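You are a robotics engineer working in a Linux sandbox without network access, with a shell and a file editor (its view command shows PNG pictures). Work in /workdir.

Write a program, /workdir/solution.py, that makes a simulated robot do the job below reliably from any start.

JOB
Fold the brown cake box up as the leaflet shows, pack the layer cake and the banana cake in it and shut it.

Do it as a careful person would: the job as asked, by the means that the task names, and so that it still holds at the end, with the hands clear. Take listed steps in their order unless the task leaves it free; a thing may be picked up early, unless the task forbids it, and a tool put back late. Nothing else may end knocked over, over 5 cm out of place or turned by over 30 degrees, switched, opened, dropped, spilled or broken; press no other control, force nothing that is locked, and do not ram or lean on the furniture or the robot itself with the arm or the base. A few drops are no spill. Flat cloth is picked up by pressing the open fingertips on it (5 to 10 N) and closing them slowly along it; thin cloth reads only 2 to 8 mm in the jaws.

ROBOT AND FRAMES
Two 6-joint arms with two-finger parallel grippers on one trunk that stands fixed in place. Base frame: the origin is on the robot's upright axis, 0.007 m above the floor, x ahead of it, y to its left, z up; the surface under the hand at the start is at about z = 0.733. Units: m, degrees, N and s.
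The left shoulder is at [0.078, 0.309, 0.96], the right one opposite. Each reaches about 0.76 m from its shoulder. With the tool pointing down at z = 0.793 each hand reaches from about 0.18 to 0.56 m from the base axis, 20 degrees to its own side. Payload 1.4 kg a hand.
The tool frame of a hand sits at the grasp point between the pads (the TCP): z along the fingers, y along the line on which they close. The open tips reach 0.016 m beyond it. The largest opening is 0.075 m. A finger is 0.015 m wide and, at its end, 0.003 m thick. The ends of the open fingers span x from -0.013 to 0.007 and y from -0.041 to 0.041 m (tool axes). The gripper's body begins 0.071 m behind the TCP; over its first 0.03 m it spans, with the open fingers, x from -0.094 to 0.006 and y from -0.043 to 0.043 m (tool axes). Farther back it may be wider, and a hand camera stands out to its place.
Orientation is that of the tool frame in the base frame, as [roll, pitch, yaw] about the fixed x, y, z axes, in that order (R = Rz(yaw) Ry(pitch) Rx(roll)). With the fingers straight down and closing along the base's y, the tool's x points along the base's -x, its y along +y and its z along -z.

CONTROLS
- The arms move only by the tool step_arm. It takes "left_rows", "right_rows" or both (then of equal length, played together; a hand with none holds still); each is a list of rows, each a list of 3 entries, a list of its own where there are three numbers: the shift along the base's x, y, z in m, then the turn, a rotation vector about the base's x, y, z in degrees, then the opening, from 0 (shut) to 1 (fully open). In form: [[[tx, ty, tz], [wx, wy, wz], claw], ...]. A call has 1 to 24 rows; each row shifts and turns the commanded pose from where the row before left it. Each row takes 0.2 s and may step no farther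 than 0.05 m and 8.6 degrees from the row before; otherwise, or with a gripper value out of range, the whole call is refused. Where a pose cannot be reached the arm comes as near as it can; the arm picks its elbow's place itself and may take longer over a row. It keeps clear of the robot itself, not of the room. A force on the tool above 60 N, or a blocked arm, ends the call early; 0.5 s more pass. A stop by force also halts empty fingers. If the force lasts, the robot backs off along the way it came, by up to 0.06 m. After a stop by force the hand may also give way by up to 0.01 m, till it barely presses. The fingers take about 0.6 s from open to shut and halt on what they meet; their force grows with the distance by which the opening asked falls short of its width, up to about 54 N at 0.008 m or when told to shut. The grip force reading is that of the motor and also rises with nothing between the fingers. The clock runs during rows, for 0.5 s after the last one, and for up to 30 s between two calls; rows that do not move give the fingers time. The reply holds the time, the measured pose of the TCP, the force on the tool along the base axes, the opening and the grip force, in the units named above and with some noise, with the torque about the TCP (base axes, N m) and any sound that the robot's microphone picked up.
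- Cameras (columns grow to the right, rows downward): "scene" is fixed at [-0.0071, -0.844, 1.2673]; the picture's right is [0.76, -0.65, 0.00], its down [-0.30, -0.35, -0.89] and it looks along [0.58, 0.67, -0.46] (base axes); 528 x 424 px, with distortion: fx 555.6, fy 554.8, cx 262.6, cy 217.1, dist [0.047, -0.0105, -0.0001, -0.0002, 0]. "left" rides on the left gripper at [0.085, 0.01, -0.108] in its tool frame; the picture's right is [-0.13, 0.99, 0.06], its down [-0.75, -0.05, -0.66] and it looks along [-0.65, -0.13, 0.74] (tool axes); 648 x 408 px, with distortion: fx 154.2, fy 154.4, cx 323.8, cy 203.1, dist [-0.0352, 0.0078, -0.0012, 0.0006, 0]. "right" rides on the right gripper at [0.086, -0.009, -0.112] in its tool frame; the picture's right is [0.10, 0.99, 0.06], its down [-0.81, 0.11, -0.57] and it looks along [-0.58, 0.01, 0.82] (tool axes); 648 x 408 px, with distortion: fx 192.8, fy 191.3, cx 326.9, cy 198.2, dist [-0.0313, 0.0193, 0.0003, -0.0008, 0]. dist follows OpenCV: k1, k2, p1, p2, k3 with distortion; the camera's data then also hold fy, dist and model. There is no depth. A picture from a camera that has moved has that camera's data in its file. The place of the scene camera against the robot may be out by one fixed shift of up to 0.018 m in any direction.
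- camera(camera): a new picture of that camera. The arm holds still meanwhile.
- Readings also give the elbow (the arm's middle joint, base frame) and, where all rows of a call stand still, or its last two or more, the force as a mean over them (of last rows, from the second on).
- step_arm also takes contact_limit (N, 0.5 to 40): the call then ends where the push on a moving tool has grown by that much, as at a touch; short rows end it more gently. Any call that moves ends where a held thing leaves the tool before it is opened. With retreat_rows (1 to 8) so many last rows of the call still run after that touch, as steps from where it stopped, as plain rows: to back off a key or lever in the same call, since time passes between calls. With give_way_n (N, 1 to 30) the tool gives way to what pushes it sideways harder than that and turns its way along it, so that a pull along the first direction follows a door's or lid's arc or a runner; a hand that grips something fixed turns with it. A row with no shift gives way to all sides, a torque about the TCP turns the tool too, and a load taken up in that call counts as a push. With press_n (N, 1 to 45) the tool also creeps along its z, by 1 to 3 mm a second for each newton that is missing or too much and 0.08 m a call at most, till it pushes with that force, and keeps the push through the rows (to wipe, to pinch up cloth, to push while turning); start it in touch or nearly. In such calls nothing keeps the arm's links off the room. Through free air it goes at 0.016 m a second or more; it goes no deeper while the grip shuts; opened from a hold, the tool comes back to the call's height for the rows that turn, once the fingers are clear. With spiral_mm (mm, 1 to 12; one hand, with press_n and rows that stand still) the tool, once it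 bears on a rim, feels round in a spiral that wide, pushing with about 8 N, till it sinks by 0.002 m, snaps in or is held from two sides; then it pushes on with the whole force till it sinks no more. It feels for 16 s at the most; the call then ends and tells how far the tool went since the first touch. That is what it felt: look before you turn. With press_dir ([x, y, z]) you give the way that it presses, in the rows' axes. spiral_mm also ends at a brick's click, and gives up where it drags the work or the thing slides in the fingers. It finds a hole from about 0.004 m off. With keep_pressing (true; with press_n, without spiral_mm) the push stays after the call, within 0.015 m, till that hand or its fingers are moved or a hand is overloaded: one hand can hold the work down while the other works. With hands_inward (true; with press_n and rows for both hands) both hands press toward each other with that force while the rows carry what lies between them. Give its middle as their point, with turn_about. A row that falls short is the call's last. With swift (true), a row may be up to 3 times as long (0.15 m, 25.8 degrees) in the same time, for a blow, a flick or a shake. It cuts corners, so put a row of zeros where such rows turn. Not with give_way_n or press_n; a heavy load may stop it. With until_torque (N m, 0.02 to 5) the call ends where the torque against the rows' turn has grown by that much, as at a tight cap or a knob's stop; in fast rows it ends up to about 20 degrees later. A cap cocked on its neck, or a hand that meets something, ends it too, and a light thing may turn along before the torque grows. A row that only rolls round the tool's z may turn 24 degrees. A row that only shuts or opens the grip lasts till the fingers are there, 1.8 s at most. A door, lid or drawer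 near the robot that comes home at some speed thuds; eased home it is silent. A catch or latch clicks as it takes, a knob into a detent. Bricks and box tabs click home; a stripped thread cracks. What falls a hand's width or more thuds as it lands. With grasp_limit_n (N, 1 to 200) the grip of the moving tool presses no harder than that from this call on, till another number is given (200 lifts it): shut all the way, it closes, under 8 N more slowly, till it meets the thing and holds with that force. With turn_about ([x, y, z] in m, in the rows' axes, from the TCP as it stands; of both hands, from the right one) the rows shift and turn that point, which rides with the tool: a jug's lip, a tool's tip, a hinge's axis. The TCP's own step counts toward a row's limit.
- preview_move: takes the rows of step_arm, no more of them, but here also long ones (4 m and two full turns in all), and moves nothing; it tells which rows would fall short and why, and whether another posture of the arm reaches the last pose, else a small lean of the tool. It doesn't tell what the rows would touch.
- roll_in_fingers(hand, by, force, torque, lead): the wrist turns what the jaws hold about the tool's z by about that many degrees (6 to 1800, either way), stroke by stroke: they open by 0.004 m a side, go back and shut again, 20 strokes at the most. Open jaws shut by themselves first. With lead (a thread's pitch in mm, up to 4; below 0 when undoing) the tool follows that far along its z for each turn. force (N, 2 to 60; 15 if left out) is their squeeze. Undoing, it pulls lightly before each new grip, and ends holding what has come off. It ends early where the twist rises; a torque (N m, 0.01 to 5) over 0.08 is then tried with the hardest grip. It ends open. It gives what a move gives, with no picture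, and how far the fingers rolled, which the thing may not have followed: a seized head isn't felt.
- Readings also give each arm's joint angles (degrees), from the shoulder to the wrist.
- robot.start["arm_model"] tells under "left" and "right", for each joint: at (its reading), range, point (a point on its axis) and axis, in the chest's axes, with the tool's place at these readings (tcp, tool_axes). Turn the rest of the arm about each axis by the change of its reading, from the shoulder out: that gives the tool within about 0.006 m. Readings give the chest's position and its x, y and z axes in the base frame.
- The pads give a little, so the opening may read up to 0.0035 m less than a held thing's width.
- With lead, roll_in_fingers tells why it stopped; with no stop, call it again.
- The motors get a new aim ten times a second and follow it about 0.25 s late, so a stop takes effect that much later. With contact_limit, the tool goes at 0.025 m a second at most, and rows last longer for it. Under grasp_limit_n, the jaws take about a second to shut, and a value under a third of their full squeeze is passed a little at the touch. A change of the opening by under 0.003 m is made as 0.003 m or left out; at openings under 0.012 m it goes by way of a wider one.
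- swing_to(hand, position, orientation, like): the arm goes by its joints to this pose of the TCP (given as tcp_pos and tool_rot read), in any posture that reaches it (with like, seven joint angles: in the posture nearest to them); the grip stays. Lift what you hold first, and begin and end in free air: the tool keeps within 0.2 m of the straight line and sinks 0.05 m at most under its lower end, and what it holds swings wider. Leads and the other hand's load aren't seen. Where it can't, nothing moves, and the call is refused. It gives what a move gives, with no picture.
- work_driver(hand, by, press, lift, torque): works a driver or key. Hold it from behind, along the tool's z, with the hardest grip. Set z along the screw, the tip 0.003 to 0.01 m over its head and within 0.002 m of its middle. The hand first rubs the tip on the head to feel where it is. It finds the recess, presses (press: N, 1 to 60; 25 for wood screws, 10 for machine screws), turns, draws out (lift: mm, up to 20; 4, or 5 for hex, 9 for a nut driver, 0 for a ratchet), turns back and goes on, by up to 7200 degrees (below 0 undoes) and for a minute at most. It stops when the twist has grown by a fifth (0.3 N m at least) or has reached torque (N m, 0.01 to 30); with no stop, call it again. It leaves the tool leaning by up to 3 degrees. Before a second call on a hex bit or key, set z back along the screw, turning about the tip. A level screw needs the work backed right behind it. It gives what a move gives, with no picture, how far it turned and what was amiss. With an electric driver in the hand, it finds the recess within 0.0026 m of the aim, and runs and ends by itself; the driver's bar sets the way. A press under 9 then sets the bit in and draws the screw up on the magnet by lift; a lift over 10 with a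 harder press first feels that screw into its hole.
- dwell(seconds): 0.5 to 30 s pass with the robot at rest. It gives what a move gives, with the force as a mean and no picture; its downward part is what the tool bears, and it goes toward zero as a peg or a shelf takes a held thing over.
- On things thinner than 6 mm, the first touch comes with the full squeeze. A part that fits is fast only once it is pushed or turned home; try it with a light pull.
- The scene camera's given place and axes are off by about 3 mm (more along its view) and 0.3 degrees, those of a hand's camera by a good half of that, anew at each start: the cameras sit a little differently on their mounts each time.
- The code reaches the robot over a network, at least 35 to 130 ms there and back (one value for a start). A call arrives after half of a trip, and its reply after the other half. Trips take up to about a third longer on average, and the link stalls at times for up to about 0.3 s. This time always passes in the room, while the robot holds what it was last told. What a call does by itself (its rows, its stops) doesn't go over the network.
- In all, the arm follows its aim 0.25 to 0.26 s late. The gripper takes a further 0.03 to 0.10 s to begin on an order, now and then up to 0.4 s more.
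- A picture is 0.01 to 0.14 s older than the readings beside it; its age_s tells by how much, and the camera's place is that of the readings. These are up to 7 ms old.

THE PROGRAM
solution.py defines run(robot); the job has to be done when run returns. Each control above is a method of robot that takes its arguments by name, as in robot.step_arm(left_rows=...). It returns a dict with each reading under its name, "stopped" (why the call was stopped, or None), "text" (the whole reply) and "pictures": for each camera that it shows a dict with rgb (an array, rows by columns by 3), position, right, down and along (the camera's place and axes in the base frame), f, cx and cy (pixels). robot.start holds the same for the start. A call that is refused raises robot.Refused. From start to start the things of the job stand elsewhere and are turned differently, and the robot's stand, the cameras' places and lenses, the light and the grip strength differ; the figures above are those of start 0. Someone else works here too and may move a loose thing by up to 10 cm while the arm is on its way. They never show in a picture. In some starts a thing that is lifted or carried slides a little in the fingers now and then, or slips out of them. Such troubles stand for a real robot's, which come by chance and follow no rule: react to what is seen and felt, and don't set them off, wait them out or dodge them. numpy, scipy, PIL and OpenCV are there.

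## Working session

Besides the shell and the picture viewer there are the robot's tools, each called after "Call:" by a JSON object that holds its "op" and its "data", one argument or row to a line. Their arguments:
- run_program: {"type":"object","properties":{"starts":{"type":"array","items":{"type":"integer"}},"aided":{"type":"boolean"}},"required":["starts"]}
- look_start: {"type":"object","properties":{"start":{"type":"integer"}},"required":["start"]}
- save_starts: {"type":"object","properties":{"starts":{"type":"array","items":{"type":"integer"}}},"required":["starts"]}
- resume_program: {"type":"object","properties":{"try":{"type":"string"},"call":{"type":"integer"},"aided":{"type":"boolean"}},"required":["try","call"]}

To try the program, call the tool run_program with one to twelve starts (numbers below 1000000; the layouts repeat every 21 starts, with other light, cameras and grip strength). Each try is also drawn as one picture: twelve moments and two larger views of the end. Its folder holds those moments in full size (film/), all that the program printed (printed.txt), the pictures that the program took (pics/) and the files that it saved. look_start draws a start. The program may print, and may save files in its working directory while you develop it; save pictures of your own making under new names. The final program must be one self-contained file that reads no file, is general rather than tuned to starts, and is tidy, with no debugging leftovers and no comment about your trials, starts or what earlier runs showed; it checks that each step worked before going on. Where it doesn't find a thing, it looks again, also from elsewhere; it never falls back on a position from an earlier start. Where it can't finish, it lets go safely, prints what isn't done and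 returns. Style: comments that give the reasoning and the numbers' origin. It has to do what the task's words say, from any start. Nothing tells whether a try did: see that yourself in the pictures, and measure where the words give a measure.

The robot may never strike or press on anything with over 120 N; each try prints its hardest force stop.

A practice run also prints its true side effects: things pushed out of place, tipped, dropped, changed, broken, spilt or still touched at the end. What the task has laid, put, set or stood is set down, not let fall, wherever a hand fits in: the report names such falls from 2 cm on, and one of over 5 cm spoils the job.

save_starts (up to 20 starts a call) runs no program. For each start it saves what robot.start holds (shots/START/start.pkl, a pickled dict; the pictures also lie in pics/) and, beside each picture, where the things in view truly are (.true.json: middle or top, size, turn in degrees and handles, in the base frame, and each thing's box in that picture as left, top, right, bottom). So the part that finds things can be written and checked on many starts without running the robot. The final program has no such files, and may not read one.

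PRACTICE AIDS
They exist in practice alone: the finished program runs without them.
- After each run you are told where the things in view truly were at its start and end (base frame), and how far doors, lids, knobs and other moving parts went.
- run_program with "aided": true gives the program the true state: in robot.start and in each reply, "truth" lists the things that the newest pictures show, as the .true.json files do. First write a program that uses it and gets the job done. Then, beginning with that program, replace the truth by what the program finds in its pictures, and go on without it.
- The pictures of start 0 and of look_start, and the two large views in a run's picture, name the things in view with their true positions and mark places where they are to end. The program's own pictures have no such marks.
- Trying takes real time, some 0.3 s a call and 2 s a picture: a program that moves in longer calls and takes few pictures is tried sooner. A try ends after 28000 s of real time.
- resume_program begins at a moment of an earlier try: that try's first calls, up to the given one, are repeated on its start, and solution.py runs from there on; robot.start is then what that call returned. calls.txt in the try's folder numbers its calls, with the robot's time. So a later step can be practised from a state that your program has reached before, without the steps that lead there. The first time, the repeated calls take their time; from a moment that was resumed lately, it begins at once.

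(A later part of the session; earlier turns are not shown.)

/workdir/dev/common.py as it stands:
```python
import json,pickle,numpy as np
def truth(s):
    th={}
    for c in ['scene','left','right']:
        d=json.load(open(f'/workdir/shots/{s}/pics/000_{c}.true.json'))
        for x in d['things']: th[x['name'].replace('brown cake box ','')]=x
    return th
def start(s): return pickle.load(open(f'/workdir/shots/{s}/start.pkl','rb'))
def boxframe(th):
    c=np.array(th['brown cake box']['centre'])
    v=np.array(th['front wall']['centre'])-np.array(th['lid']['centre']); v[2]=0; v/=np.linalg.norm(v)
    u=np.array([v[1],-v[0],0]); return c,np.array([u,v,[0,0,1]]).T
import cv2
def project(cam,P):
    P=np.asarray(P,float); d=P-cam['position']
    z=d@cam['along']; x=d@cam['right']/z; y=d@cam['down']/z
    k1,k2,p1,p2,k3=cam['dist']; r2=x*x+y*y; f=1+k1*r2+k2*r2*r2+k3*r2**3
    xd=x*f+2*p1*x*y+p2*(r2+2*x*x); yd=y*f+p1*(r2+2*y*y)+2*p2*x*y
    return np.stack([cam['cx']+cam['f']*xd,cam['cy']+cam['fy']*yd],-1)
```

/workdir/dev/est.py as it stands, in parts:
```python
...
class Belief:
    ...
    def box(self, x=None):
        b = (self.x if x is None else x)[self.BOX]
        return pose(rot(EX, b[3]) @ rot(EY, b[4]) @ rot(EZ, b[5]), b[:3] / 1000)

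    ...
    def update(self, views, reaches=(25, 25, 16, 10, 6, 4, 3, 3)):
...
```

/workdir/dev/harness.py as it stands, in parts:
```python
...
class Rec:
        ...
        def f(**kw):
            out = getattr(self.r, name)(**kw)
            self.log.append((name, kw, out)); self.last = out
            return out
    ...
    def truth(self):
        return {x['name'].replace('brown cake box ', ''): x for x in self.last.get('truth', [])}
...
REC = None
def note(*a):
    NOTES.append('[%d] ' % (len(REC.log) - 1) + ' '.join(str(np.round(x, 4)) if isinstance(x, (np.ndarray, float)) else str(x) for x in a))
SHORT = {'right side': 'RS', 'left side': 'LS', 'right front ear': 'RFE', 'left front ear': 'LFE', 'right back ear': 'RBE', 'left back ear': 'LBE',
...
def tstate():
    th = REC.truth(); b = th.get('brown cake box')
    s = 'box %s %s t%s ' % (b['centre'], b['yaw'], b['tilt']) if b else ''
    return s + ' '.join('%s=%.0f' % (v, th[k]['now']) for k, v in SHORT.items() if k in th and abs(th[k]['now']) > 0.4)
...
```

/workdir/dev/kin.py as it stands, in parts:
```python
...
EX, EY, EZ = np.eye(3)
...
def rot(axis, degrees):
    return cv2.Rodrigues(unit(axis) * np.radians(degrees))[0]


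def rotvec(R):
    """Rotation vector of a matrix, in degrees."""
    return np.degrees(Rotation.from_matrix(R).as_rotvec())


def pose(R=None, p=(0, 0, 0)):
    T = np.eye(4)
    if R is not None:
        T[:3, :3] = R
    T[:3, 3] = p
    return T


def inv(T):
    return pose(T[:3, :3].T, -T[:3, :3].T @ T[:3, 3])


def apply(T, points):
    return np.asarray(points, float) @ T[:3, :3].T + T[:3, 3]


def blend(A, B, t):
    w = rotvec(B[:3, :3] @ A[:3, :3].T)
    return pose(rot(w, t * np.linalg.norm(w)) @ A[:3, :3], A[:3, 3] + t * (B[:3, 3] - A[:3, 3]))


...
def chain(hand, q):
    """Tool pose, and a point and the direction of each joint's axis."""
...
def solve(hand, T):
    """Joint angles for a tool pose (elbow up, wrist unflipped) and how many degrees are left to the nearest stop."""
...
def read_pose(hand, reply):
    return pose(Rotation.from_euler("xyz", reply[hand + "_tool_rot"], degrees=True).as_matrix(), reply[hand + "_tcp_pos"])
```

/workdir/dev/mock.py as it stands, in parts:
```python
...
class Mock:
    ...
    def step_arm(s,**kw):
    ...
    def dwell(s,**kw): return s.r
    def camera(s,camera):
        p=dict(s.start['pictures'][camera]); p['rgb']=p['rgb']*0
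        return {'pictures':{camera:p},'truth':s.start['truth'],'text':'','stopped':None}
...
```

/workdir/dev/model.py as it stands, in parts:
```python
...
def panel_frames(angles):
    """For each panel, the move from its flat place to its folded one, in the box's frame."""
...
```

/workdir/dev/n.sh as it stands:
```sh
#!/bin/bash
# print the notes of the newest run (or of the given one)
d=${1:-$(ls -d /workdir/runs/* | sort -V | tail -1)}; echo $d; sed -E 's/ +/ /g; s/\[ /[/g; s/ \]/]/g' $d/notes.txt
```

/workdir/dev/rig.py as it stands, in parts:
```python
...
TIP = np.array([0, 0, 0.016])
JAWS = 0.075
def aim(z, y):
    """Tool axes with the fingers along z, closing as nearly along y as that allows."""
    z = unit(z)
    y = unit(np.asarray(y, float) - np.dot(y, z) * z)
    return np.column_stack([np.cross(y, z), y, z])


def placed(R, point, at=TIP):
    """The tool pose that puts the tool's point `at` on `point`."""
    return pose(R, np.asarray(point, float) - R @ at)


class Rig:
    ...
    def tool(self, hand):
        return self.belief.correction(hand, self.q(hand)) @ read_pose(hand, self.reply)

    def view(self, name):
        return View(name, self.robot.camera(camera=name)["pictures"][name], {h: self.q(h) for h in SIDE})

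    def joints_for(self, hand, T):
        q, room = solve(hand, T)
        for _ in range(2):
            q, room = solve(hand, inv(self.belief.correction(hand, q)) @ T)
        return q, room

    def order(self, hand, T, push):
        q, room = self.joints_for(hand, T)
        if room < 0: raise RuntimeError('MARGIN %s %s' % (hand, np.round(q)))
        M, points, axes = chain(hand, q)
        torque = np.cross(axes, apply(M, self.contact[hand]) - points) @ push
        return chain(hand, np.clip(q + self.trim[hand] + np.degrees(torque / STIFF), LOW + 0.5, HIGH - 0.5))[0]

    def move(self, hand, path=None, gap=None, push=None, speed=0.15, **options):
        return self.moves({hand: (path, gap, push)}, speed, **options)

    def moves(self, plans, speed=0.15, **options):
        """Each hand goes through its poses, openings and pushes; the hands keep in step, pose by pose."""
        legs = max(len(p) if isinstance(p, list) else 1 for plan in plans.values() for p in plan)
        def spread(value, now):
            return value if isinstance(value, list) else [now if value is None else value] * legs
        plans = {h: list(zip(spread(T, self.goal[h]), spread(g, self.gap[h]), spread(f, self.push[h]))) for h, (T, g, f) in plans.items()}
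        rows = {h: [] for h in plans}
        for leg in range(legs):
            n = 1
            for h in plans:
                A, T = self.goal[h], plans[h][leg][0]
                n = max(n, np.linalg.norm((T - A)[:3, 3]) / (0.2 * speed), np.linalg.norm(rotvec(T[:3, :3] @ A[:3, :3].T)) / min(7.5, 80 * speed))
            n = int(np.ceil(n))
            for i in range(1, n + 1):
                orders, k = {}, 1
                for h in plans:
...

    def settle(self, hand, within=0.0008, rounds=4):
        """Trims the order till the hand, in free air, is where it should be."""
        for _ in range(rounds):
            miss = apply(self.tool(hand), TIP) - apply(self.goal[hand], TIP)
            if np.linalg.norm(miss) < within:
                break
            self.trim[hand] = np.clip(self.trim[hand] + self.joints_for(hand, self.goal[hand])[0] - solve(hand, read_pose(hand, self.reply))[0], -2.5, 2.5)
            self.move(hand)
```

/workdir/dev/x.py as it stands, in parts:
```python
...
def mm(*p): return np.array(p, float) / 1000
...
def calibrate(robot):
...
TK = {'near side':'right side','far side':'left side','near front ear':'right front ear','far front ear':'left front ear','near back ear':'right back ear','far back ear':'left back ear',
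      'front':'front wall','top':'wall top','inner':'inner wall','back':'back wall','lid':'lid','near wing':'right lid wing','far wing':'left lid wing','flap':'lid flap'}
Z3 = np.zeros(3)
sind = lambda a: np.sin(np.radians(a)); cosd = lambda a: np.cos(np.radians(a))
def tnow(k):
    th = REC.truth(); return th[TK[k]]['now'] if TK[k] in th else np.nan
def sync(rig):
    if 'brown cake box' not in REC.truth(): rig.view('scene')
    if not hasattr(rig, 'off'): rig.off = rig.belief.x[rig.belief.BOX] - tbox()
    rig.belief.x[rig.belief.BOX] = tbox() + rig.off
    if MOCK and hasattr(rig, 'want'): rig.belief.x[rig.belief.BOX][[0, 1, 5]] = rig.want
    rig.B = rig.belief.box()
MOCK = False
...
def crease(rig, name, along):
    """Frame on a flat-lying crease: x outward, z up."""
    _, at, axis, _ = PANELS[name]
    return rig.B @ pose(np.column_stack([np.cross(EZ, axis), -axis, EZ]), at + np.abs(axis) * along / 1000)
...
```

```bash
cd /workdir/dev; cat > y.py <<'E'

def flip_for(rig, h, make):
    return max((1, -1), key=lambda s: min(rig.joints_for(h, T)[1] for T in make(s)))
def fold(rig, h, name, along, L, final=152, strokes=2, rock=28, probe=False):
    sync(rig); out = []; C = crease(rig, name, along)
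    keys = [name] + (['inner'] if name == 'top' else [])
    def log(t): out.append('%s:%s(w%.0f,%.0fN)' % (t, '/'.join('%.0f' % tnow(k) for k in keys), rig.reply[h + '_grip_width'] * 1000, rig.reply[h + '_grip_force']))
    s = flip_for(rig, h, lambda s: [C @ placed(aim([sind(t), 0, -cosd(t)], [s, 0, 0]), Z3) for t in (0, 30)])
    def T(th, o, z, at): return crease(rig, name, along) @ placed(aim([sind(th), 0, -cosd(th)], [s, 0, 0]), mm(o, 0, z), at)
    outer = lambda g, up=0: mm(0, s * g / 2, 16 - up); inner = lambda g: mm(0, -s * g / 2, 16)
    G = min(75, L + 22)
    rig.move(h, T(-2.3, L + 3, 80, outer(G)), G / 1000); rig.move(h, T(-2.3, L + 3, 6, outer(G)), speed=0.08); rig.settle(h); rig.view(h)
    for k in range(strokes):
        rig.contact[h] = inner(G - 25)
        rig.move(h, [T(-2.3, L + 3, 0, outer(G))] * 2, push=[Z3, -25 * EZ]); rig.contact[h] = inner(G - 7)
        rig.move(h, T(-2.3, L + 7 - G, 3, inner(G - 6)), 0, grasp_limit_n=10); log('shut')
        g = max(rig.reply[h + '_grip_width'] * 1000, L)
        if rig.reply[h + '_grip_width'] < 0.03 and not MOCK: break
        rig.move(h, [T(th, L - g, 3, inner(g)) for th in np.linspace(0, rock, 6)[1:]]); log('rock')
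        rig.gap[h] = max(rig.reply[h + '_grip_width'], 0.04)
        rig.move(h, push=-3 * EZ, gap=rig.gap[h] + 0.001, grasp_limit_n=200); rig.contact[h] = TIP
        rig.move(h, T(-2.3, L + 3, 4, outer(G)), G / 1000, Z3); log('free'); sync(rig)
    p0 = max(sum(tnow(k) for k in keys), 15); H = L * sind(p0) - 3; fork = lambda phi: H / np.tan(np.radians(phi)) + 3 / sind(phi)
    rig.move(h, T(0, L * cosd(p0) + 1, 3, outer(L + 6)), (L + 6) / 1000, -6 * EZ)
    for part in np.linspace(p0, 90, 12).reshape(4, 3):
        rig.move(h, [T(0, L * cosd(p) + 1.5 * sind(p), L * sind(p), outer(fork(p), H)) for p in part], [fork(p) / 1000 for p in part], speed=0.06); log('fork')
    up = lambda th: T(th, -(L - 32) * sind(th), (L - 32) * cosd(th), TIP)
    rig.move(h, up(0), 0.007, -4 * EZ); rig.move(h, gap=0.001); out.append('z%.0f' % (apply(inv(rig.B) @ rig.tool(h), TIP)[2] * 1000)); sync(rig)
    rig.move(h, [up(t) for t in np.linspace(0, rock, 4)]); rig.reply = rig.robot.dwell(seconds=3); log('over')
    rig.move(h, up(0)); rig.move(h, T(0, 0, L - 32, inner(40)), 0.04, Z3); log('rest'); sync(rig)
    d, r = 43, 21
    rig.contact[h] = inner(50)
    rig.move(h, [T(0, -d, 20, inner(75)), T(0, -d, 3, inner(75)), T(0, -d, 3, inner(75))], 0.075, [Z3, Z3, -22 * EZ])
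    rig.move(h, [T(0, -d, 3, inner(g)) for g in (68, 61, 54, 47)], [g / 1000 for g in (68, 61, 54, 47)]); log('up')
    def at(phi):
        e = np.array([d + r * cosd(phi) + 1.5 * sind(phi), r * sind(phi) - 1.5 * cosd(phi) - 1.5]); g = np.linalg.norm(e)
        return T(np.degrees(np.arctan2(e[1], e[0])), -d, 3, inner(g)), g / 1000
    rig.contact[h] = inner(30)
    P = [(T(t, -d, 3, inner(d * cosd(t) + 2)), (d * cosd(t) + 2) / 1000) for t in (7, 14, 21)] + [at(p) for p in np.linspace(120, final, 4)]
    rig.move(h, [p[0] for p in P], [p[1] for p in P]); log('fold'); rig.reply = rig.robot.dwell(seconds=8); log('held')
    rig.move(h, [p[0] for p in P[::-1]] + [T(0, -d, 3, inner(60))] * 2, [p[1] for p in P[::-1]] + [0.06] * 2, [-22 * EZ] * 8 + [Z3]); rig.contact[h] = TIP
    rig.move(h, T(0, -d, 80, inner(60))); log('rest'); note(name, *out, tstate())
def carry(rig, h, x, y, yaw, v=-50):
    sync(rig); b = rig.belief.x[rig.belief.BOX]; B1 = pose(rot(EZ, yaw), mm(x, y, b[2])); up = pose(None, mm(0, 0, 60))
    G = lambda s: placed(aim([0, 0, -1], [s, 0, 0]), mm(-91.4, v, 14))
    G = G(flip_for(rig, h, lambda s: [rig.B @ G(s), B1 @ G(s)]))
    rig.move(h, [up @ rig.B @ G, rig.B @ G], 0.03); rig.move(h, gap=0)
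    rig.move(h, [blend(rig.B, B1, t) @ G for t in (0.25, 0.5, 0.75, 1)], speed=0.08); rig.settle(h, 0.002); rig.move(h, gap=0.03); rig.move(h, up @ B1 @ G)
    rig.want = (x, y, yaw); sync(rig); note('carry', np.round(rig.belief.x[rig.belief.BOX][[0, 1, 5]], 1))
def ear(rig, h, name, final=135):
    sync(rig); su, sv = (-1 if 'near' in name else 1), (1 if 'front' in name else -1); out = []
    def T(a, z, s):
        d = np.array([-su * sind(a), sv * cosd(a), 0])
        return rig.B @ placed(aim(-EZ, s * np.cross(d, EZ)), mm(su * 91.4, sv * 78.3, z) + 0.042 * d)
    s = flip_for(rig, h, lambda s: [T(0, 25, s), T(final, 25, s)])
    rig.move(h, [T(0, 80, s), T(0, 25, s)], 0.05); rig.view(h); rig.move(h, gap=0)
    rig.move(h, [T(a, 25, s) for a in np.linspace(0, final, 20)], push=-3 * EZ); rig.reply = rig.robot.dwell(seconds=6); a = tnow(name); f = tstate()
    rig.move(h, [T(a, 25, s) for a in np.linspace(final, 80, 8)]); rig.move(h, gap=0.02, push=Z3); rig.move(h, T(80, 80, s)); note(name, 'at', a, tstate())
E
cat > e7.py <<'E'
def main(robot):
    rig = calibrate(robot); sync(rig)
    rig.move('left', pose(np.diag([-1., 1, -1]), [0.3, 0.35, 0.9]))
    fold(rig, 'right', 'near side', -20, 53.4, 145)
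    carry(rig, 'right', 400, -190, 0)
    fold(rig, 'right', 'far side', -30, 53.4, 145)
    for n in ('far back ear', 'near back ear', 'near front ear', 'far front ear'): ear(rig, 'right', n)
    fold(rig, 'right', 'near wing', -228, 45.2, strokes=4)
    fold(rig, 'right', 'far wing', -228, 45.2, strokes=1, rock=40)
    fold(rig, 'right', 'flap', 0, 45.8, 160)
    rig.view('scene'); note(tstate())
E
cat b.sh; sed -i 's/x.py /x.py y.py /' b.sh; ./b.sh e7.py; python3 mock.py 4; tail -n 1 /tmp/notes.txt | cut -c1-200
```

```text
#!/bin/bash
cd /workdir/dev; cat kin.py model.py est.py rig.py harness.py x.py $@ > ../solution.py; python3 -c "import sys; sys.path.insert(0,'..'); import solution"; date +%T
08:50:49
[174] EXC LinAlgError('SVD did not converge') _raise_linalgerror_svd_nonconvergence:172 < svd:1862 < scipy.spatial.transform._rotation.Rotation.from_matrix:1159 < rotvec:19 < moves:400 < move:380 < fold:573 < main:616
mock done 175
[174] EXC LinAlgError('SVD did not converge') _raise_linalgerror_svd_nonconvergence:172 < svd:1862 < scipy.spatial.transform._rotation.Rotation.from_matrix:1159 < rotvec:19 < moves:400 < move:380 < fo
numpy/linalg/_linalg.py:2431: RuntimeWarning: invalid value encountered in det
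  r = _umath_linalg.det(a, signature=signature)
```

```bash
cd /workdir/dev; python3 - <<'E'
s=open('x.py').read()
s=s.replace("    th = REC.truth(); return th[TK[k]]['now'] if TK[k] in th else np.nan","""    for cam in ('right', 'scene', 'left', None):
        th = REC.truth()
        if TK[k] in th: return th[TK[k]]['now']
        if cam and not MOCK: REC.camera(camera=cam)
    return -99""")
open('x.py','w').write(s)
E
./b.sh e7.py; python3 mock.py 4
```

```text
08:50:58
mock done 223
```

Call:
{"op": "run_program", "data": {
  "starts": [4],
  "aided": true
}}

```text
start 4: the program ran to its end; ended at 66 s after 47 calls; force stops 0; side effects: order box right side is still touched; picture: runs/017_start4/film.png
truly, at the start (base frame, m): brown cake box middle [0.497, -0.177, 0.749], turned 174.0 degrees; layer cake middle [0.594, 0.111, 0.763], turned -118.0 degrees; brown cake box inside top [0.497, -0.178, 0.75], turned 174.0 degrees; banana cake middle [0.424, 0.081, 0.763], turned 56.0 degrees; brown cake box right side middle [0.38, -0.165, 0.749], turned to 0.0 degrees (shut 90.0, open 0.0); brown cake box right back ear middle [0.369, -0.272, 0.749], turned to 0.0 degrees (shut 90.0, open 0.0); brown cake box right front ear middle [0.39, -0.058, 0.749], turned to -0.0 degrees (shut 90.0, open 0.0); brown cake box back wall middle [0.487, -0.284, 0.749], turned to -0.0 degrees (shut 90.0, open 0.0); brown cake box right lid wing middle [0.369, -0.38, 0.749], turned to 0.0 degrees (shut 90.0, open 0.0); brown cake box front wall middle [0.508, -0.069, 0.749], turned to -0.0 degrees (shut 90.0, open 0.0); brown cake box wall top middle [0.511, -0.039, 0.749], turned to -0.0 degrees (shut 90.0, open 0.0); brown cake box lid middle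 [0.477, -0.387, 0.749], turned to 0.0 degrees (shut 90.0, open 0.0); brown cake box inner wall middle [0.514, -0.01, 0.749], turned to -0.0 degrees (shut 90.0, open 0.0); brown cake box left side middle [0.615, -0.188, 0.749], turned to 0.0 degrees (shut 90.0, open 0.0); brown cake box left back ear middle [0.604, -0.295, 0.749], turned to 0.0 degrees (shut 90.0, open 0.0); brown cake box left front ear middle [0.625, -0.081, 0.749], turned to -0.0 degrees (shut 90.0, open 0.0)
truly, at the end (base frame, m): brown cake box middle [0.512, -0.176, 0.749], turned 174.0 degrees; layer cake middle [0.594, 0.111, 0.763], turned -118.0 degrees; brown cake box inside top [0.512, -0.177, 0.751], turned 174.0 degrees; banana cake middle [0.424, 0.081, 0.763], turned 56.0 degrees; brown cake box right side middle [0.405, -0.165, 0.77], turned to 51.2 degrees (shut 90.0, open 0.0); brown cake box right back ear middle [0.394, -0.272, 0.77], turned to 0.0 degrees (shut 90.0, open 0.0); brown cake box right front ear middle [0.415, -0.058, 0.77], turned to -0.0 degrees (shut 90.0, open 0.0); brown cake box back wall middle [0.502, -0.283, 0.749], turned to 0.0 degrees (shut 90.0, open 0.0); brown cake box front wall middle [0.523, -0.068, 0.749], turned to 0.1 degrees (shut 90.0, open 0.0); brown cake box right lid wing middle [0.384, -0.379, 0.749], turned to 0.0 degrees (shut 90.0, open 0.0); brown cake box wall top middle [0.526, -0.038, 0.749], turned to 0.0 degrees (shut 90.0, open 0.0); brown cake box lid middle [0.492, -0.386, 0.749], turned to -0.0 degrees (shut 90.0, open 0.0); brown cake box inner wall middle [0.529, -0.009, 0.749], turned to 0.0 degrees (shut 90.0, open 0.0); brown cake box left side middle [0.63, -0.187, 0.749], turned to 0.2 degrees (shut 90.0, open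 0.0); brown cake box left back ear middle [0.619, -0.294, 0.749], turned to 0.0 degrees (shut 90.0, open 0.0); brown cake box left front ear middle [0.64, -0.08, 0.749], turned to 0.0 degrees (shut 90.0, open 0.0)
truly, parts that move: brown cake box right side turns from 90 (shut) to 0 (open) degrees: 0 at the start, 0 to 53 on the way, 51.2 at the end; brown cake box right back ear turns from 90 (shut) to 0 (open) degrees: 0 at the start, 0 to 0 on the way, 0 at the end; brown cake box right front ear turns from 90 (shut) to 0 (open) degrees: -0 at the start, -0 to -0 on the way, -0 at the end; brown cake box back wall turns from 90 (shut) to 0 (open) degrees: -0 at the start, -0 to -0 on the way, 0 at the end; brown cake box right lid wing turns from 90 (shut) to 0 (open) degrees: 0 at the start, 0 to 0 on the way, 0 at the end; brown cake box front wall turns from 90 (shut) to 0 (open) degrees: -0 at the start, -0 to 0.1 on the way, 0.1 at the end; brown cake box wall top turns from 90 (shut) to 0 (open) degrees: -0 at the start, -0 to -0 on the way, 0 at the end; brown cake box lid turns from 90 (shut) to 0 (open) degrees: 0 at the start, 0 to 0 on the way, -0 at the end
[47] EXC RuntimeError('anomaly') moves:411 < move:380 < fold:579 < main:615
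```

```bash
cd /workdir/dev; ./n.sh
```

```text
/workdir/runs/017_start4
[27] 165/185 84/96 215/229 153/179 72/76 107/123 151/161 128/135 158/165 73/84 126/134 115/123
[27] box [499.9 -178.3 745.3 0. 0. -5.6] true [497. -177. 749. 0. 0. -5.7]
[47] !! stopped in row 3 (right hand): the held thing left the tool; the commanded pose is now the measured one ['stopped in row 3 (right hand): the held thing left the tool; the commanded pose is now the measured one']
[47] EXC RuntimeError('anomaly') moves:411 < move:380 < fold:579 < main:615
```

```bash
cd /workdir/dev; python3 - <<'E'
s=open('rig.py').read()
a=s.index("        rows = {h: [] for h in plans}\n"); b=s.index("    def settle")
s=s[:a]+'''        steps = []
        for leg in range(legs):
            n = 1
            for h in plans:
                A, T = self.goal[h], plans[h][leg][0]
                n = max(n, np.linalg.norm((T - A)[:3, 3]) / (0.2 * speed), np.linalg.norm(rotvec(T[:3, :3] @ A[:3, :3].T)) / min(7.5, 80 * speed))
            for t in np.linspace(0, 1, int(np.ceil(n)) + 1)[1:]:
                steps.append({})
                for h in plans:
                    T, gap, push = plans[h][leg]
                    steps[-1][h] = (self.order(h, blend(self.goal[h], T, t), self.push[h] + (push - self.push[h]) * t), self.gap[h] + (gap - self.gap[h]) * t)
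            for h in plans:
                self.goal[h], self.gap[h], self.push[h] = plans[h][leg]
        return self.play(steps, options)

    def play(self, steps, options):
        """Sends orders as rows. The robot forgets its order when it stops early, so the rest is then sent anew."""
        self.slipped = False
        while steps:
            rows, owner = {h: [] for h in steps[0]}, []
            for i, step in enumerate(steps):
                change = {h: ((M - self.command[h])[:3, 3], rotvec(M[:3, :3] @ self.command[h][:3, :3].T)) for h, (M, _) in step.items()}
                k = 1 + int(max(max(np.linalg.norm(shift) / 0.049, np.linalg.norm(turn) / 8.5) for shift, turn in change.values()))
                if len(owner) + k > 24:
                    break
                owner += [i] * k
                for h, (shift, turn) in change.items():
                    rows[h] += [[(shift / k).tolist(), (turn / k).tolist(), float(np.clip(step[h][1] / JAWS, 0, 1))]] * k
                    self.command[h] = step[h][0]
            self.reply = r = self.robot.step_arm(**{h + "_rows": rows[h] for h in rows}, **options)
            extra = [l for l in r['text'].split('\\n') if not l.startswith(('left_', 'right_', 'chest', 'time_s')) and 'joints allow' not in l]
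            if extra: note('!!', extra)
            done = owner[-1] + 1
            if r["stopped"] and "left the tool" in r["stopped"]:
                self.slipped = True
                self.command.update({h: read_pose(h, r) for h in rows})
                done = owner[min(int(re.search(r"row (\\d+)", r["stopped"])[1]), len(owner)) - 1]
            elif r['stopped'] or 'out of reach' in r['text']: raise RuntimeError('anomaly')
            steps = steps[done:]
        return self.reply

'''+s[b:]
open('rig.py','w').write(s)
s=open('kin.py').read(); open('kin.py','w').write("import re\n"+s)
s=open('harness.py').read()
s=s.replace("def note(*a):\n","OUT = []\ndef note(*a):\n    a = (*OUT, *a); OUT.clear()\n"); open('harness.py','w').write(s)
s=open('y.py').read()
s=s.replace("sync(rig); out = []; C","sync(rig); out = OUT; C").replace("note(name, *out, tstate())","note(name, tstate())"); open('y.py','w').write(s)
E
./b.sh e7.py; python3 mock.py 4; python3 - <<'E'
import pickle
log=pickle.load(open('/workdir/runs/017_start4/log.pkl','rb'))
for i,(n,k,r) in enumerate(log[33:],33):
    if 'right_grip_width' in r: print(i,r['right_grip_width'],r['right_grip_force'],r['right_tcp_pos'],r['right_wrist_force'],[(x['now']) for x in r['truth'] if x['name'].endswith('right side')],[x['centre'] for x in r['truth'] if x['name'].endswith('cake box')])
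E
```

```text
08:53:09
mock done 223
33 0.075 0.1 [0.3854, -0.1842, 0.7705] [-4.1, -1.9, 0.6] [0.0] [[0.497, -0.177, 0.749]]
35 0.075 0.0 [0.376, -0.1889, 0.7604] [-1.6, 0.1, 22.5] [0.0] [[0.497, -0.177, 0.749]]
36 0.0681 14.6 [0.3766, -0.1899, 0.7604] [-2.9, 0.3, 23.3] [0.1] [[0.495, -0.177, 0.749]]
37 0.0618 7.3 [0.3967, -0.1897, 0.7795] [-1.5, 1.1, 24.5] [37.4] [[0.495, -0.177, 0.749]]
38 0.0631 0.0 [0.395, -0.1877, 0.7842] [-3.4, -0.2, 2.9] [14.6] [[0.495, -0.177, 0.749]]
39 0.0729 0.0 [0.3849, -0.1852, 0.766] [1.4, 0.6, -0.4] [14.6] [[0.499, -0.177, 0.749]]
40 0.0729 0.3 [0.3792, -0.1902, 0.7595] [-1.5, 0.5, 24.1] [14.6] [[0.499, -0.177, 0.749]]
41 0.0673 11.1 [0.3803, -0.1885, 0.7612] [1.1, -1.0, 22.8] [14.5] [[0.497, -0.177, 0.749]]
42 0.0598 6.4 [0.4013, -0.1904, 0.7791] [2.5, 1.1, 23.5] [53.0] [[0.497, -0.177, 0.749]]
43 0.0619 0.1 [0.3979, -0.1884, 0.7837] [-2.5, -0.5, 3.4] [23.6] [[0.498, -0.177, 0.749]]
44 0.0745 0.2 [0.3865, -0.1859, 0.7661] [-3.3, -1.2, 0.9] [23.6] [[0.501, -0.177, 0.749]]
45 0.0594 0.0 [0.3858, -0.188, 0.7656] [-4.2, -1.4, 7.6] [23.6] [[0.501, -0.177, 0.749]]
46 0.0315 2.7 [0.3853, -0.1862, 0.7737] [2.5, 0.8, 3.7] [33.4] [[0.508, -0.177, 0.749]]
47 0.0163 6.9 [0.3945, -0.1851, 0.787] [0.3, 0.4, 0.5] [51.2] [[0.512, -0.176, 0.749]]
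```

Call:
{"op": "run_program", "data": {
  "starts": [4],
  "aided": true
}}

```text
start 4: the program ran to its end; ended at 84 s after 59 calls; force stops 0; side effects: order box is still touched; order box right side is still touched; picture: runs/018_start4/film.png
truly, at the start (base frame, m): brown cake box middle [0.497, -0.177, 0.749], turned 174.0 degrees; layer cake middle [0.594, 0.111, 0.763], turned -118.0 degrees; brown cake box inside top [0.497, -0.178, 0.75], turned 174.0 degrees; banana cake middle [0.424, 0.081, 0.763], turned 56.0 degrees; brown cake box right side middle [0.38, -0.165, 0.749], turned to 0.0 degrees (shut 90.0, open 0.0); brown cake box right back ear middle [0.369, -0.272, 0.749], turned to 0.0 degrees (shut 90.0, open 0.0); brown cake box right front ear middle [0.39, -0.058, 0.749], turned to -0.0 degrees (shut 90.0, open 0.0); brown cake box back wall middle [0.487, -0.284, 0.749], turned to -0.0 degrees (shut 90.0, open 0.0); brown cake box right lid wing middle [0.369, -0.38, 0.749], turned to 0.0 degrees (shut 90.0, open 0.0); brown cake box front wall middle [0.508, -0.069, 0.749], turned to -0.0 degrees (shut 90.0, open 0.0); brown cake box wall top middle [0.511, -0.039, 0.749], turned to -0.0 degrees (shut 90.0, open 0.0); brown cake box lid middle [0.477, -0.387, 0.749], turned to 0.0 degrees (shut 90.0, open 0.0); brown cake box inner wall middle [0.514, -0.01, 0.749], turned to -0.0 degrees (shut 90.0, open 0.0); brown cake box left side middle [0.615, -0.188, 0.749], turned to 0.0 degrees (shut 90.0, open 0.0); brown cake box left back ear middle [0.604, -0.295, 0.749], turned to 0.0 degrees (shut 90.0, open 0.0); brown cake box left front ear middle [0.625, -0.081, 0.749], turned to -0.0 degrees (shut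 90.0, open 0.0)
truly, at the end (base frame, m): brown cake box middle [0.519, -0.176, 0.749], turned 174.0 degrees; layer cake middle [0.594, 0.111, 0.763], turned -118.0 degrees; brown cake box inside top [0.519, -0.178, 0.75], turned 174.0 degrees; banana cake middle [0.424, 0.081, 0.763], turned 56.0 degrees; brown cake box right side middle [0.424, -0.165, 0.775], turned to 80.4 degrees (shut 90.0, open 0.0); brown cake box right back ear middle [0.412, -0.272, 0.775], turned to 0.0 degrees (shut 90.0, open 0.0); brown cake box back wall middle [0.507, -0.283, 0.749], turned to 0.0 degrees (shut 90.0, open 0.0); brown cake box right front ear middle [0.436, -0.058, 0.775], turned to 0.0 degrees (shut 90.0, open 0.0); brown cake box front wall middle [0.531, -0.068, 0.749], turned to 0.0 degrees (shut 90.0, open 0.0); brown cake box wall top middle [0.535, -0.039, 0.749], turned to -0.0 degrees (shut 90.0, open 0.0); brown cake box right lid wing middle [0.388, -0.377, 0.749], turned to 0.0 degrees (shut 90.0, open 0.0); brown cake box left side middle [0.637, -0.189, 0.749], turned to 0.2 degrees (shut 90.0, open 0.0); brown cake box lid middle [0.495, -0.386, 0.749], turned to -0.0 degrees (shut 90.0, open 0.0); brown cake box inner wall middle [0.538, -0.009, 0.749], turned to -0.0 degrees (shut 90.0, open 0.0); brown cake box left back ear middle [0.624, -0.296, 0.749], turned to 0.0 degrees (shut 90.0, open 0.0); brown cake box left front ear middle [0.648, -0.082, 0.749], turned to 0.0 degrees (shut 90.0, open 0.0)
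truly, parts that move: brown cake box right side turns from 90 (shut) to 0 (open) degrees: 0 at the start, 0 to 115.5 on the way, 80.4 at the end; brown cake box right back ear turns from 90 (shut) to 0 (open) degrees: 0 at the start, 0 to 0 on the way, 0 at the end; brown cake box right front ear turns from 90 (shut) to 0 (open) degrees: -0 at the start, -0 to -0 on the way, 0 at the end; brown cake box back wall turns from 90 (shut) to 0 (open) degrees: -0 at the start, -0 to -0 on the way, 0 at the end; brown cake box right lid wing turns from 90 (shut) to 0 (open) degrees: 0 at the start, 0 to 0 on the way, 0 at the end; brown cake box front wall turns from 90 (shut) to 0 (open) degrees: -0 at the start, -0 to -0 on the way, 0 at the end; brown cake box wall top turns from 90 (shut) to 0 (open) degrees: -0 at the start, -0 to -0 on the way, -0 at the end; brown cake box lid turns from 90 (shut) to 0 (open) degrees: 0 at the start, 0 to 0 on the way, -0 at the end
[59] fork:42(w17,6N) fork:58(w10,17N) fork:74(w6,19N) z39 over:116(w2,52N) rest:61(w40,0N) up:80(w46,0N) EXC RuntimeError('MARGIN right [  6.  70.  49.  89.  -8. 103.]') order:375 < moves:399 < move:381 < fold:611 < main:633
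```

```bash
cd /workdir/dev; ./n.sh
```

```text
/workdir/runs/018_start4
[27] 165/182 87/96 204/223 156/181 71/76 105/122 153/159 129/135 160/165 72/82 128/136 119/128
[27] box [500.3 -178.5 745.2 0. 0. -5.7] true [497. -177. 749. 0. 0. -5.7]
[48] shut:0(w66,10N) rock:35(w59,7N) free:13(w74,0N) shut:13(w65,11N) rock:49(w57,7N) free:21(w75,0N) fork:29(w31,5N) !! ['stopped in row 3 (right hand): the held thing left the tool; the commanded pose is now the measured one']
[59] fork:42(w17,6N) fork:58(w10,17N) fork:74(w6,19N) z39 over:116(w2,52N) rest:61(w40,0N) up:80(w46,0N) EXC RuntimeError('MARGIN right [6. 70. 49. 89. -8. 103.]') order:375 < moves:399 < move:381 < fold:611 < main:633
```

```bash
cd /workdir/dev; python3 - <<'E'
s=open('rig.py').read()
s=s.replace("if room < 0: raise","if room < (0 if MOCK else -6): raise"); open('rig.py','w').write(s)
s=open('y.py').read()
s=s.replace("probe=False","to=None")
s=s.replace("    rig.move(h, [up(t) for t in np.linspace(0, rock, 4)])","""    if to:
        for _ in range(2):
            B1 = pose(rot(EZ, to[2]), [to[0] / 1000, to[1] / 1000, rig.B[2, 3]]); G = inv(rig.B) @ rig.goal[h]
            rig.move(h, [blend(rig.B, B1, t) @ G for t in (0, 0.25, 0.5, 0.75, 1)], push=Z3, speed=0.08); rig.want = to; sync(rig); out.append(str(np.round(rig.belief.x[rig.belief.BOX][[0, 1, 5]])))
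        rig.move(h, up(0), 0.007, -4 * EZ); rig.move(h, gap=0.001); out.append('z%.0f' % (apply(inv(rig.B) @ rig.tool(h), TIP)[2] * 1000))
    rig.move(h, [up(t) for t in np.linspace(0, rock, 4)])""")
open('y.py','w').write(s)
s=open('e7.py').read()
s=s.replace("-20, 53.4, 145)","-20, 53.4, 145, to=(400, -190, 0))").replace("    carry(rig, 'right', 400, -190, 0)\n","")
open('e7.py','w').write(s)
E
./b.sh e7.py; python3 mock.py 4
```

```text
08:55:40
mock done 221
```

Call:
{"op": "run_program", "data": {
  "starts": [4],
  "aided": true
}}

```text
start 4: the program ran to its end; ended at 109 s after 66 calls; force stops 0; side effects: none; picture: runs/019_start4/film.png
truly, at the start (base frame, m): brown cake box middle [0.497, -0.177, 0.749], turned 174.0 degrees; layer cake middle [0.594, 0.111, 0.763], turned -118.0 degrees; brown cake box inside top [0.497, -0.178, 0.75], turned 174.0 degrees; banana cake middle [0.424, 0.081, 0.763], turned 56.0 degrees; brown cake box right side middle [0.38, -0.165, 0.749], turned to 0.0 degrees (shut 90.0, open 0.0); brown cake box right back ear middle [0.369, -0.272, 0.749], turned to 0.0 degrees (shut 90.0, open 0.0); brown cake box right front ear middle [0.39, -0.058, 0.749], turned to -0.0 degrees (shut 90.0, open 0.0); brown cake box back wall middle [0.487, -0.284, 0.749], turned to -0.0 degrees (shut 90.0, open 0.0); brown cake box right lid wing middle [0.369, -0.38, 0.749], turned to 0.0 degrees (shut 90.0, open 0.0); brown cake box front wall middle [0.508, -0.069, 0.749], turned to -0.0 degrees (shut 90.0, open 0.0); brown cake box wall top middle [0.511, -0.039, 0.749], turned to -0.0 degrees (shut 90.0, open 0.0); brown cake box lid middle [0.477, -0.387, 0.749], turned to 0.0 degrees (shut 90.0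, open 0.0); brown cake box inner wall middle [0.514, -0.01, 0.749], turned to -0.0 degrees (shut 90.0, open 0.0); brown cake box left side middle [0.615, -0.188, 0.749], turned to 0.0 degrees (shut 90.0, open 0.0); brown cake box left back ear middle [0.604, -0.295, 0.749], turned to 0.0 degrees (shut 90.0, open 0.0); brown cake box left front ear middle [0.625, -0.081, 0.749], turned to -0.0 degrees (shut 90.0, open 0.0)
truly, at the end (base frame, m): brown cake box middle [0.396, -0.184, 0.749], turned -180.0 degrees; layer cake middle [0.594, 0.111, 0.763], turned -118.0 degrees; brown cake box inside top [0.396, -0.186, 0.75], turned -180.0 degrees; banana cake middle [0.424, 0.081, 0.763], turned 56.0 degrees; brown cake box right side middle [0.299, -0.184, 0.775], turned to 78.2 degrees (shut 90.0, open 0.0); brown cake box right back ear middle [0.299, -0.292, 0.775], turned to 0.0 degrees (shut 90.0, open 0.0); brown cake box right front ear middle [0.298, -0.076, 0.775], turned to 0.0 degrees (shut 90.0, open 0.0); brown cake box back wall middle [0.396, -0.292, 0.749], turned to -0.0 degrees (shut 90.0, open 0.0); brown cake box front wall middle [0.395, -0.076, 0.749], turned to 0.0 degrees (shut 90.0, open 0.0); brown cake box wall top middle [0.395, -0.046, 0.749], turned to 0.0 degrees (shut 90.0, open 0.0); brown cake box right lid wing middle [0.288, -0.399, 0.749], turned to 0.0 degrees (shut 90.0, open 0.0); brown cake box left side middle [0.514, -0.184, 0.749], turned to 0.3 degrees (shut 90.0, open 0.0); brown cake box inner wall middle [0.395, -0.016, 0.749], turned to 0.0 degrees (shut 90.0, open 0.0); brown cake box lid middle [0.396, -0.395, 0.749], turned to 0.0 degrees (shut 90.0, open 0.0); brown cake box left back ear middle [0.514, -0.291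, 0.749], turned to 0.5 degrees (shut 90.0, open 0.0); brown cake box left front ear middle [0.513, -0.076, 0.749], turned to 0.0 degrees (shut 90.0, open 0.0)
truly, parts that move: brown cake box right side turns from 90 (shut) to 0 (open) degrees: 0 at the start, 0 to 132.5 on the way, 78.2 at the end; brown cake box right back ear turns from 90 (shut) to 0 (open) degrees: 0 at the start, 0 to 0 on the way, 0 at the end; brown cake box right front ear turns from 90 (shut) to 0 (open) degrees: -0 at the start, -0 to -0 on the way, 0 at the end; brown cake box back wall turns from 90 (shut) to 0 (open) degrees: -0 at the start, -0 to 0.2 on the way, -0 at the end; brown cake box right lid wing turns from 90 (shut) to 0 (open) degrees: 0 at the start, 0 to 0 on the way, 0 at the end; brown cake box front wall turns from 90 (shut) to 0 (open) degrees: -0 at the start, -0 to -0 on the way, 0 at the end; brown cake box wall top turns from 90 (shut) to 0 (open) degrees: -0 at the start, -0 to -0 on the way, 0 at the end; brown cake box lid turns from 90 (shut) to 0 (open) degrees: 0 at the start, 0 to 0 on the way, 0 at the end
[66] EXC RuntimeError('MARGIN right [ 11.  10. 127.  44.  -2. 125.]') order:375 < moves:399 < move:381 < fold:583 < main:639
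```

```bash
cd /workdir/dev; ./n.sh | sed "s/\['stopped in row . (right hand): the held thing left.*/LEFT/"
```

```text
/workdir/runs/019_start4
[27] 165/182 89/95 196/226 157/178 70/76 107/122 152/160 129/134 159/167 64/75 126/136 119/129
[27] box [500.2 -178.1 744.8 0. 0. -5.6] true [497. -177. 749. 0. 0. -5.7]
[66] shut:0(w68,11N) rock:38(w63,8N) free:14(w73,0N) shut:14(w67,10N) rock:52(w59,7N) free:23(w75,0N) fork:33(w31,4N) fork:51(w17,16N) fork:69(w8,32N) fork:83(w4,8N) z32 [435. -183. -1.] [395. -187. 0.] z21 over:116(w2,52N) rest:65(w40,0N) up:81(w47,0N) fold:132(w29,1N) held:132(w29,1N) rest:78(w60,0N) near side box [0.396, -0.184, 0.749] -180.0 t0 RS=78 LBE=0
[66] EXC RuntimeError('MARGIN right [11. 10. 127. 44. -2. 125.]') order:375 < moves:399 < move:381 < fold:583 < main:639
```

```bash
cd /workdir/dev; python3 - <<'E'
s=open('rig.py').read()
s=s.replace("    def settle",'''    def travel(self, hand, T, gap=None, height=None):
        """Goes up, across by the joints (so the wrist turns the way that its stops allow) and down."""
        A, B = self.goal[hand].copy(), T.copy()
        for M in (A, B):
            M[2, 3] = max(M[2, 3], self.belief.box()[2, 3] + (height or 0.1))
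        a, b = (self.joints_for(hand, M)[0] for M in (A, B))
        way = []
        for t in np.linspace(0, 1, int(np.abs(b - a).max() / 20) + 2):
            way.append(chain(hand, solve(hand, A)[0] * (1 - t) + solve(hand, B)[0] * t)[0])
            way[-1][2, 3] = max(way[-1][2, 3], min(A[2, 3], B[2, 3]))
        return self.move(hand, way + [T], [self.gap[hand]] + [self.gap[hand] if gap is None else gap] * len(way), speed=0.2)

    def settle''')
s=s.replace("if extra: note('!!', extra)","if extra: OUT.append('LEFT' if 'left the tool' in extra[0] else str(extra))")
open('rig.py','w').write(s)
s=open('y.py').read()
s=s.replace("rig.move(h, T(-2.3, L + 3, 80, outer(G)), G / 1000)","rig.travel(h, T(-2.3, L + 3, 60, outer(G)), G / 1000)")
s=s.replace("rig.move(h, [T(0, 80, s), T(0, 25, s)], 0.05)","rig.travel(h, T(0, 25, s), 0.05)")
s=s.replace("    rig.move(h, up(0)); rig.move(h, T(0, 0","    if not final: return s\n    rig.move(h, up(0)); rig.move(h, T(0, 0")
s=s.replace("rig.move(h, [T(0, -d, 20, inner(75)), T(0, -d, 3, inner(75)), T(0, -d, 3, inner(75))], 0.075, [Z3, Z3, -22 * EZ])",
 "rig.move(h, [T(0, -d, 20, inner(75)), T(0, -d, 8, inner(75))], 0.075); rig.settle(h); sync(rig); rig.move(h, [T(0, -d, 3, inner(75))] * 2, 0.075, [Z3, -22 * EZ])")
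s=s.replace("log('fold');","log('fold'); P.append(at(final + (0 if MOCK else np.clip(final - tnow(name), -10, 20)))); rig.move(h, *P[-1]);").replace("[-22 * EZ] * 8","[-22 * EZ] * 9")
s+='''
def front(rig):
    h = 'left'; U = -15; s = fold(rig, h, 'top', U, 58.7, None, 3)
    def log(t): OUT.append('%s:%.0f/%.0f/%.0f(w%.0f,%.0fN)' % (t, tnow('front'), tnow('top'), tnow('inner'), rig.reply[h + '_grip_width'] * 1000, rig.reply[h + '_grip_force']))
    RH = aim([0.2, 0.8, -1], [-1, 0, 0])
    rig.travel('right', rig.B @ placed(RH, mm(0, -35, 20)), 0); rig.move('right', [rig.B @ placed(RH, mm(0, -35, 5))] * 2, push=[Z3, -25 * EZ]); rig.view('right')
    F = lambda a, tot: panel_frames(dict(front=a, top=tot / 2, inner=tot / 2))
    G = inv(rig.B @ F(0, 118)['inner']) @ rig.goal[h]; n = lambda a: rig.B[:3, :3] @ [0, -sind(a), cosd(a)]
    for A in ((5, 10, 20, 30), (40, 50), (60, 70)):
        rig.move(h, [rig.B @ F(a, 115 - a)['inner'] @ G for a in A], push=[n(a) * (a - 25) / 12 for a in A]); log('raise')
    rig.reply = rig.robot.dwell(seconds=5); rig.view('right')
    rig.move(h, rig.B @ F(40, 58)['inner'] @ G, push=Z3); rig.move(h, gap=0.06); log('rest'); rig.move(h, rig.goal[h] @ pose(None, mm(0, 0, -40)))
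    note(tstate()); sync(rig)
    def T(t, v, z, g): return rig.B @ placed(aim([0, -sind(t), -cosd(t)], [0, s, 0]), mm(U / 2, v, z), mm(0, s * g / 2, 16))
    B = lambda a, r=38: (81.5 + r * cosd(a) + 1.5 * sind(a), r * sind(a) - 1.5 * cosd(a))
    rig.move(h, [T(30, 190, 100, 75), T(58, 190, 50, 75), T(58, 150, 28, 75), T(58, *B(28), 75)], 0.075); log('in'); rig.view('scene')
    for A in ((36, 44, 52, 60), (68, 76, 84, 90)):
        rig.move(h, [T(58, *B(a), 75) for a in A], push=[n(a) * (a - 30) / 12 for a in A]); log('push')
    rig.view('scene'); rig.view('right')
    for tot in (60, 80, 100, 120, 140, 160):
        e = apply(F(90, tot)['inner'], mm(0, 141.3 + 28, -1.5))[1:] * 1000; z = min(38, e[1]); g = np.hypot(83 - e[0], e[1] - z)
        rig.move(h, T(np.degrees(np.arcsin((e[1] - z) / g)), 83, z, g), g / 1000, n(90) * 5 - EZ * min(4, (tot - 60) / 10)); log('roll%d' % tot)
        if tot in (100, 140): rig.view('scene'); rig.view('right')
    rig.move(h, T(0, 83, 24, 10), 0.011); log('near'); rig.move(h, gap=0.008); log('pinch'); rig.move(h, gap=0); log('pinch')
    rig.move(h, gap=0.016, push=Z3); log('open'); rig.move(h, T(0, 83, 8, 10)); rig.move(h, gap=0); log('pinch'); rig.move(h, gap=0.04); log('open')
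    rig.move(h, T(0, 83, 90, 10)); rig.view('right'); rig.view('scene'); note(tstate())
    rig.move('right', push=Z3); rig.move('right', pose(None, mm(0, 0, 100)) @ rig.goal['right'])
'''
open('y.py','w').write(s)
E
cat > e7.py <<'E'
def main(robot):
    rig = calibrate(robot); sync(rig)
    rig.move('left', pose(np.diag([-1., 1, -1]), [0.3, 0.35, 0.9]))
    fold(rig, 'right', 'near side', -20, 53.4, 145, to=(400, -130, 0))
    fold(rig, 'right', 'far side', -45, 53.4, 145)
    for n in ('far back ear', 'near back ear', 'near front ear'): ear(rig, 'right', n)
    fold(rig, 'right', 'near wing', -228, 45.2, strokes=4)
    fold(rig, 'right', 'far wing', -228, 45.2, strokes=1, rock=40)
    fold(rig, 'right', 'flap', 0, 45.8, 160)
    ear(rig, 'left', 'far front ear')
    rig.view('scene'); note(tstate())
    front(rig)
E
./b.sh e7.py; python3 mock.py 0
```

```text
08:59:43
[221] EXC RuntimeError('MARGIN left [ -32.   65.   41.   77.   -2. -121.]') order:375 < moves:399 < move:381 < travel:440 < ear:645 < main:684
mock done 222
```

```bash
cd /workdir/dev; sed -i 's/\[T(0, 25, s), T(final/[T(15, 25, s), T(final/; s/rig.travel(h, T(0, 25, s), 0.05)/rig.travel(h, T(15, 25, s), 0.065)/; s/np.linspace(0, final, 20)/np.linspace(15, final, 18)/' y.py; ./b.sh e7.py; python3 mock.py 0
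```

```text
08:59:53
[221] EXC RuntimeError('MARGIN left [ -28.   52.   61.   69.   -2. -119.]') order:375 < moves:399 < move:381 < travel:440 < ear:645 < main:684
mock done 222
```

```bash
cd /workdir/dev; sed -i "s/ear(rig, 'left', 'far front ear')/ear(rig, 'right', 'far front ear'); rig.travel('right', pose(np.diag([-1., 1, -1]), [0.35, -0.35, 0.88]))/" e7.py; ./b.sh e7.py; python3 mock.py 0
```

```text
09:00:01
[231] EXC RuntimeError('MARGIN left [-36.  30. 100.  51.  -1. 120.]') order:375 < moves:399 < move:381 < travel:440 < fold:595 < front:650 < main:686
mock done 232
```

```bash
cd /workdir/dev; python3 - <<'E'
import sys; sys.path.insert(0,'..')
from solution import *
for h in ('left','right'):
 for y in (-0.13,-0.05):
  for u in (-15,-75):
    o=[]
    for s in (1,-1):
      for th,v,z in ((28,123,3),(28,122,24)):
        q,m=solve(h,placed(aim([0,sind(th),-cosd(th)],[0,s,0]),[0.4+u/1000,y+v/1000,0.74+z/1000])); o.append('%s %.0f'%(np.round(q).astype(int),m))
    print(h,y,u,*o[:3])
E
```

```text
left -0.13 -15 [-47  89  14  99 -19 -50] -34 [-47  86  14 101 -19 -50] -38 [-54  72  49  83 -16 122] -4
left -0.13 -75 [-52  79  34  90 -17 -55] -2 [-52  78  32  94 -17 -55] -6 [-61  63  67  75 -13 116] 2
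left -0.05 -15 [-40  70  52  77 -21 -44] 11 [-40  68  51  80 -21 -44] 8 [-48  55  82  65 -18 128] -10
left -0.05 -75 [-45  59  74  68 -19 -49] 20 [-45  57  73  71 -19 -49] 17 [-55  49  95  60 -16 122] -4
right -0.13 -15 [ 29  47  97  21 -24  32] 64 [ 29  44  97  24 -24  32] 64 [  36   36  121    6  -22 -140] -22
right -0.13 -75 [ 34  39 114  11 -23  37] 61 [ 34  35 114  15 -23  37] 61 [  43   29  134   -3  -20 -133] -15
right -0.05 -15 [ 38  54  83  25 -22  41] 63 [ 38  52  83  28 -22  41] 60 [  46   43  107   10  -19 -131] -13
right -0.05 -75 [ 43  46 100  14 -20  46] 68 [ 43  43 100  17 -20  46] 68 [  52   37  119    1  -17 -124] -6
```

```bash
cd /workdir/dev; python3 - <<'E'
from common import *
o=[]
for s in range(40):
    t=truth(s); f=lambda k:'%d,%d,%d'%(t[k]['centre'][0]*100+.5,round(t[k]['centre'][1]*100),(t[k]['yaw']+90)%180-90) if k in t else '-'
    o.append('%d: B%s L%s N%s'%(s,f('brown cake box'),f('layer cake'),f('banana cake')))
for i in range(21): print(o[i],'|',o[i+21] if i<19 else '')
E
```

```text
0: B47,-21,12 L71,14,-81 N47,20,-89 | 21: B47,-21,12 L71,14,-81 N47,20,-89
1: B45,-12,26 L58,23,-52 N53,9,-2 | 22: B45,-12,26 L58,23,-52 N53,9,-2
2: B52,-14,-19 L71,22,43 N48,17,46 | 23: B52,-14,-19 L71,22,43 N48,17,46
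3: B47,-5,15 L65,11,23 N52,33,43 | 24: B47,-5,15 L65,11,23 N52,33,43
4: B50,-18,-6 L59,11,62 N42,8,56 | 25: B50,-18,-6 L59,11,62 N42,8,56
5: B49,-13,-6 L45,30,-19 N65,12,58 | 26: B49,-13,-6 L45,30,-19 N65,12,58
6: B48,-9,51 L59,23,-31 N52,45,-24 | 27: B48,-9,51 L59,23,-31 N52,45,-24
7: B39,-12,-1 L50,30,3 N52,16,-14 | 28: B39,-12,-1 L50,30,3 N52,16,-14
8: B47,-6,1 L56,19,-39 N58,32,67 | 29: B47,-6,1 L56,19,-39 N58,32,67
9: B48,-16,-15 L63,6,-44 N62,24,37 | 30: B48,-16,-15 L63,6,-44 N62,24,37
10: B41,-26,11 L58,16,40 N53,3,28 | 31: B41,-26,11 L58,16,40 N53,3,28
11: B49,-8,3 L63,16,-6 N65,28,78 | 32: B49,-8,3 L63,16,-6 N65,28,78
12: B51,-14,-4 L55,33,-21 N54,21,-7 | 33: B51,-14,-4 L55,33,-21 N54,21,-7
13: B48,-19,22 L66,9,-74 N52,7,14 | 34: B48,-19,22 L66,9,-74 N52,7,14
14: B42,-28,-42 L48,-1,-19 N69,22,-5 | 35: B42,-28,-42 L48,-1,-19 N69,22,-5
15: B45,-25,-11 L42,1,-34 N53,15,1 | 36: B45,-25,-11 L42,1,-34 N53,15,1
16: B39,-22,-10 L44,2,32 N64,10,77 | 37: B39,-22,-10 L44,2,32 N64,10,77
17: B46,-21,20 L48,11,89 N69,27,-34 | 38: B46,-21,20 L48,11,89 N69,27,-34
18: B48,-22,24 L66,5,-26 N50,14,-86 | 39: B48,-22,24 L66,5,-26 N50,14,-86
19: B42,-35,10 L49,-6,20 N47,8,67 | 
20: B46,-15,1 L39,8,21 N63,11,-8 | 
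```

```bash
cd /workdir/dev; sed -i "s/'far front ear'); /'far front ear'); carry(rig, 'right', 395, -35, 0); /; s/to=(400, -130, 0)/to=(412, -170, 0)/" e7.py; sed -i 's/U = -15/U = -22/' y.py; ./b.sh e7.py; python3 mock.py 5
```

```text
09:00:22
mock done 303
```

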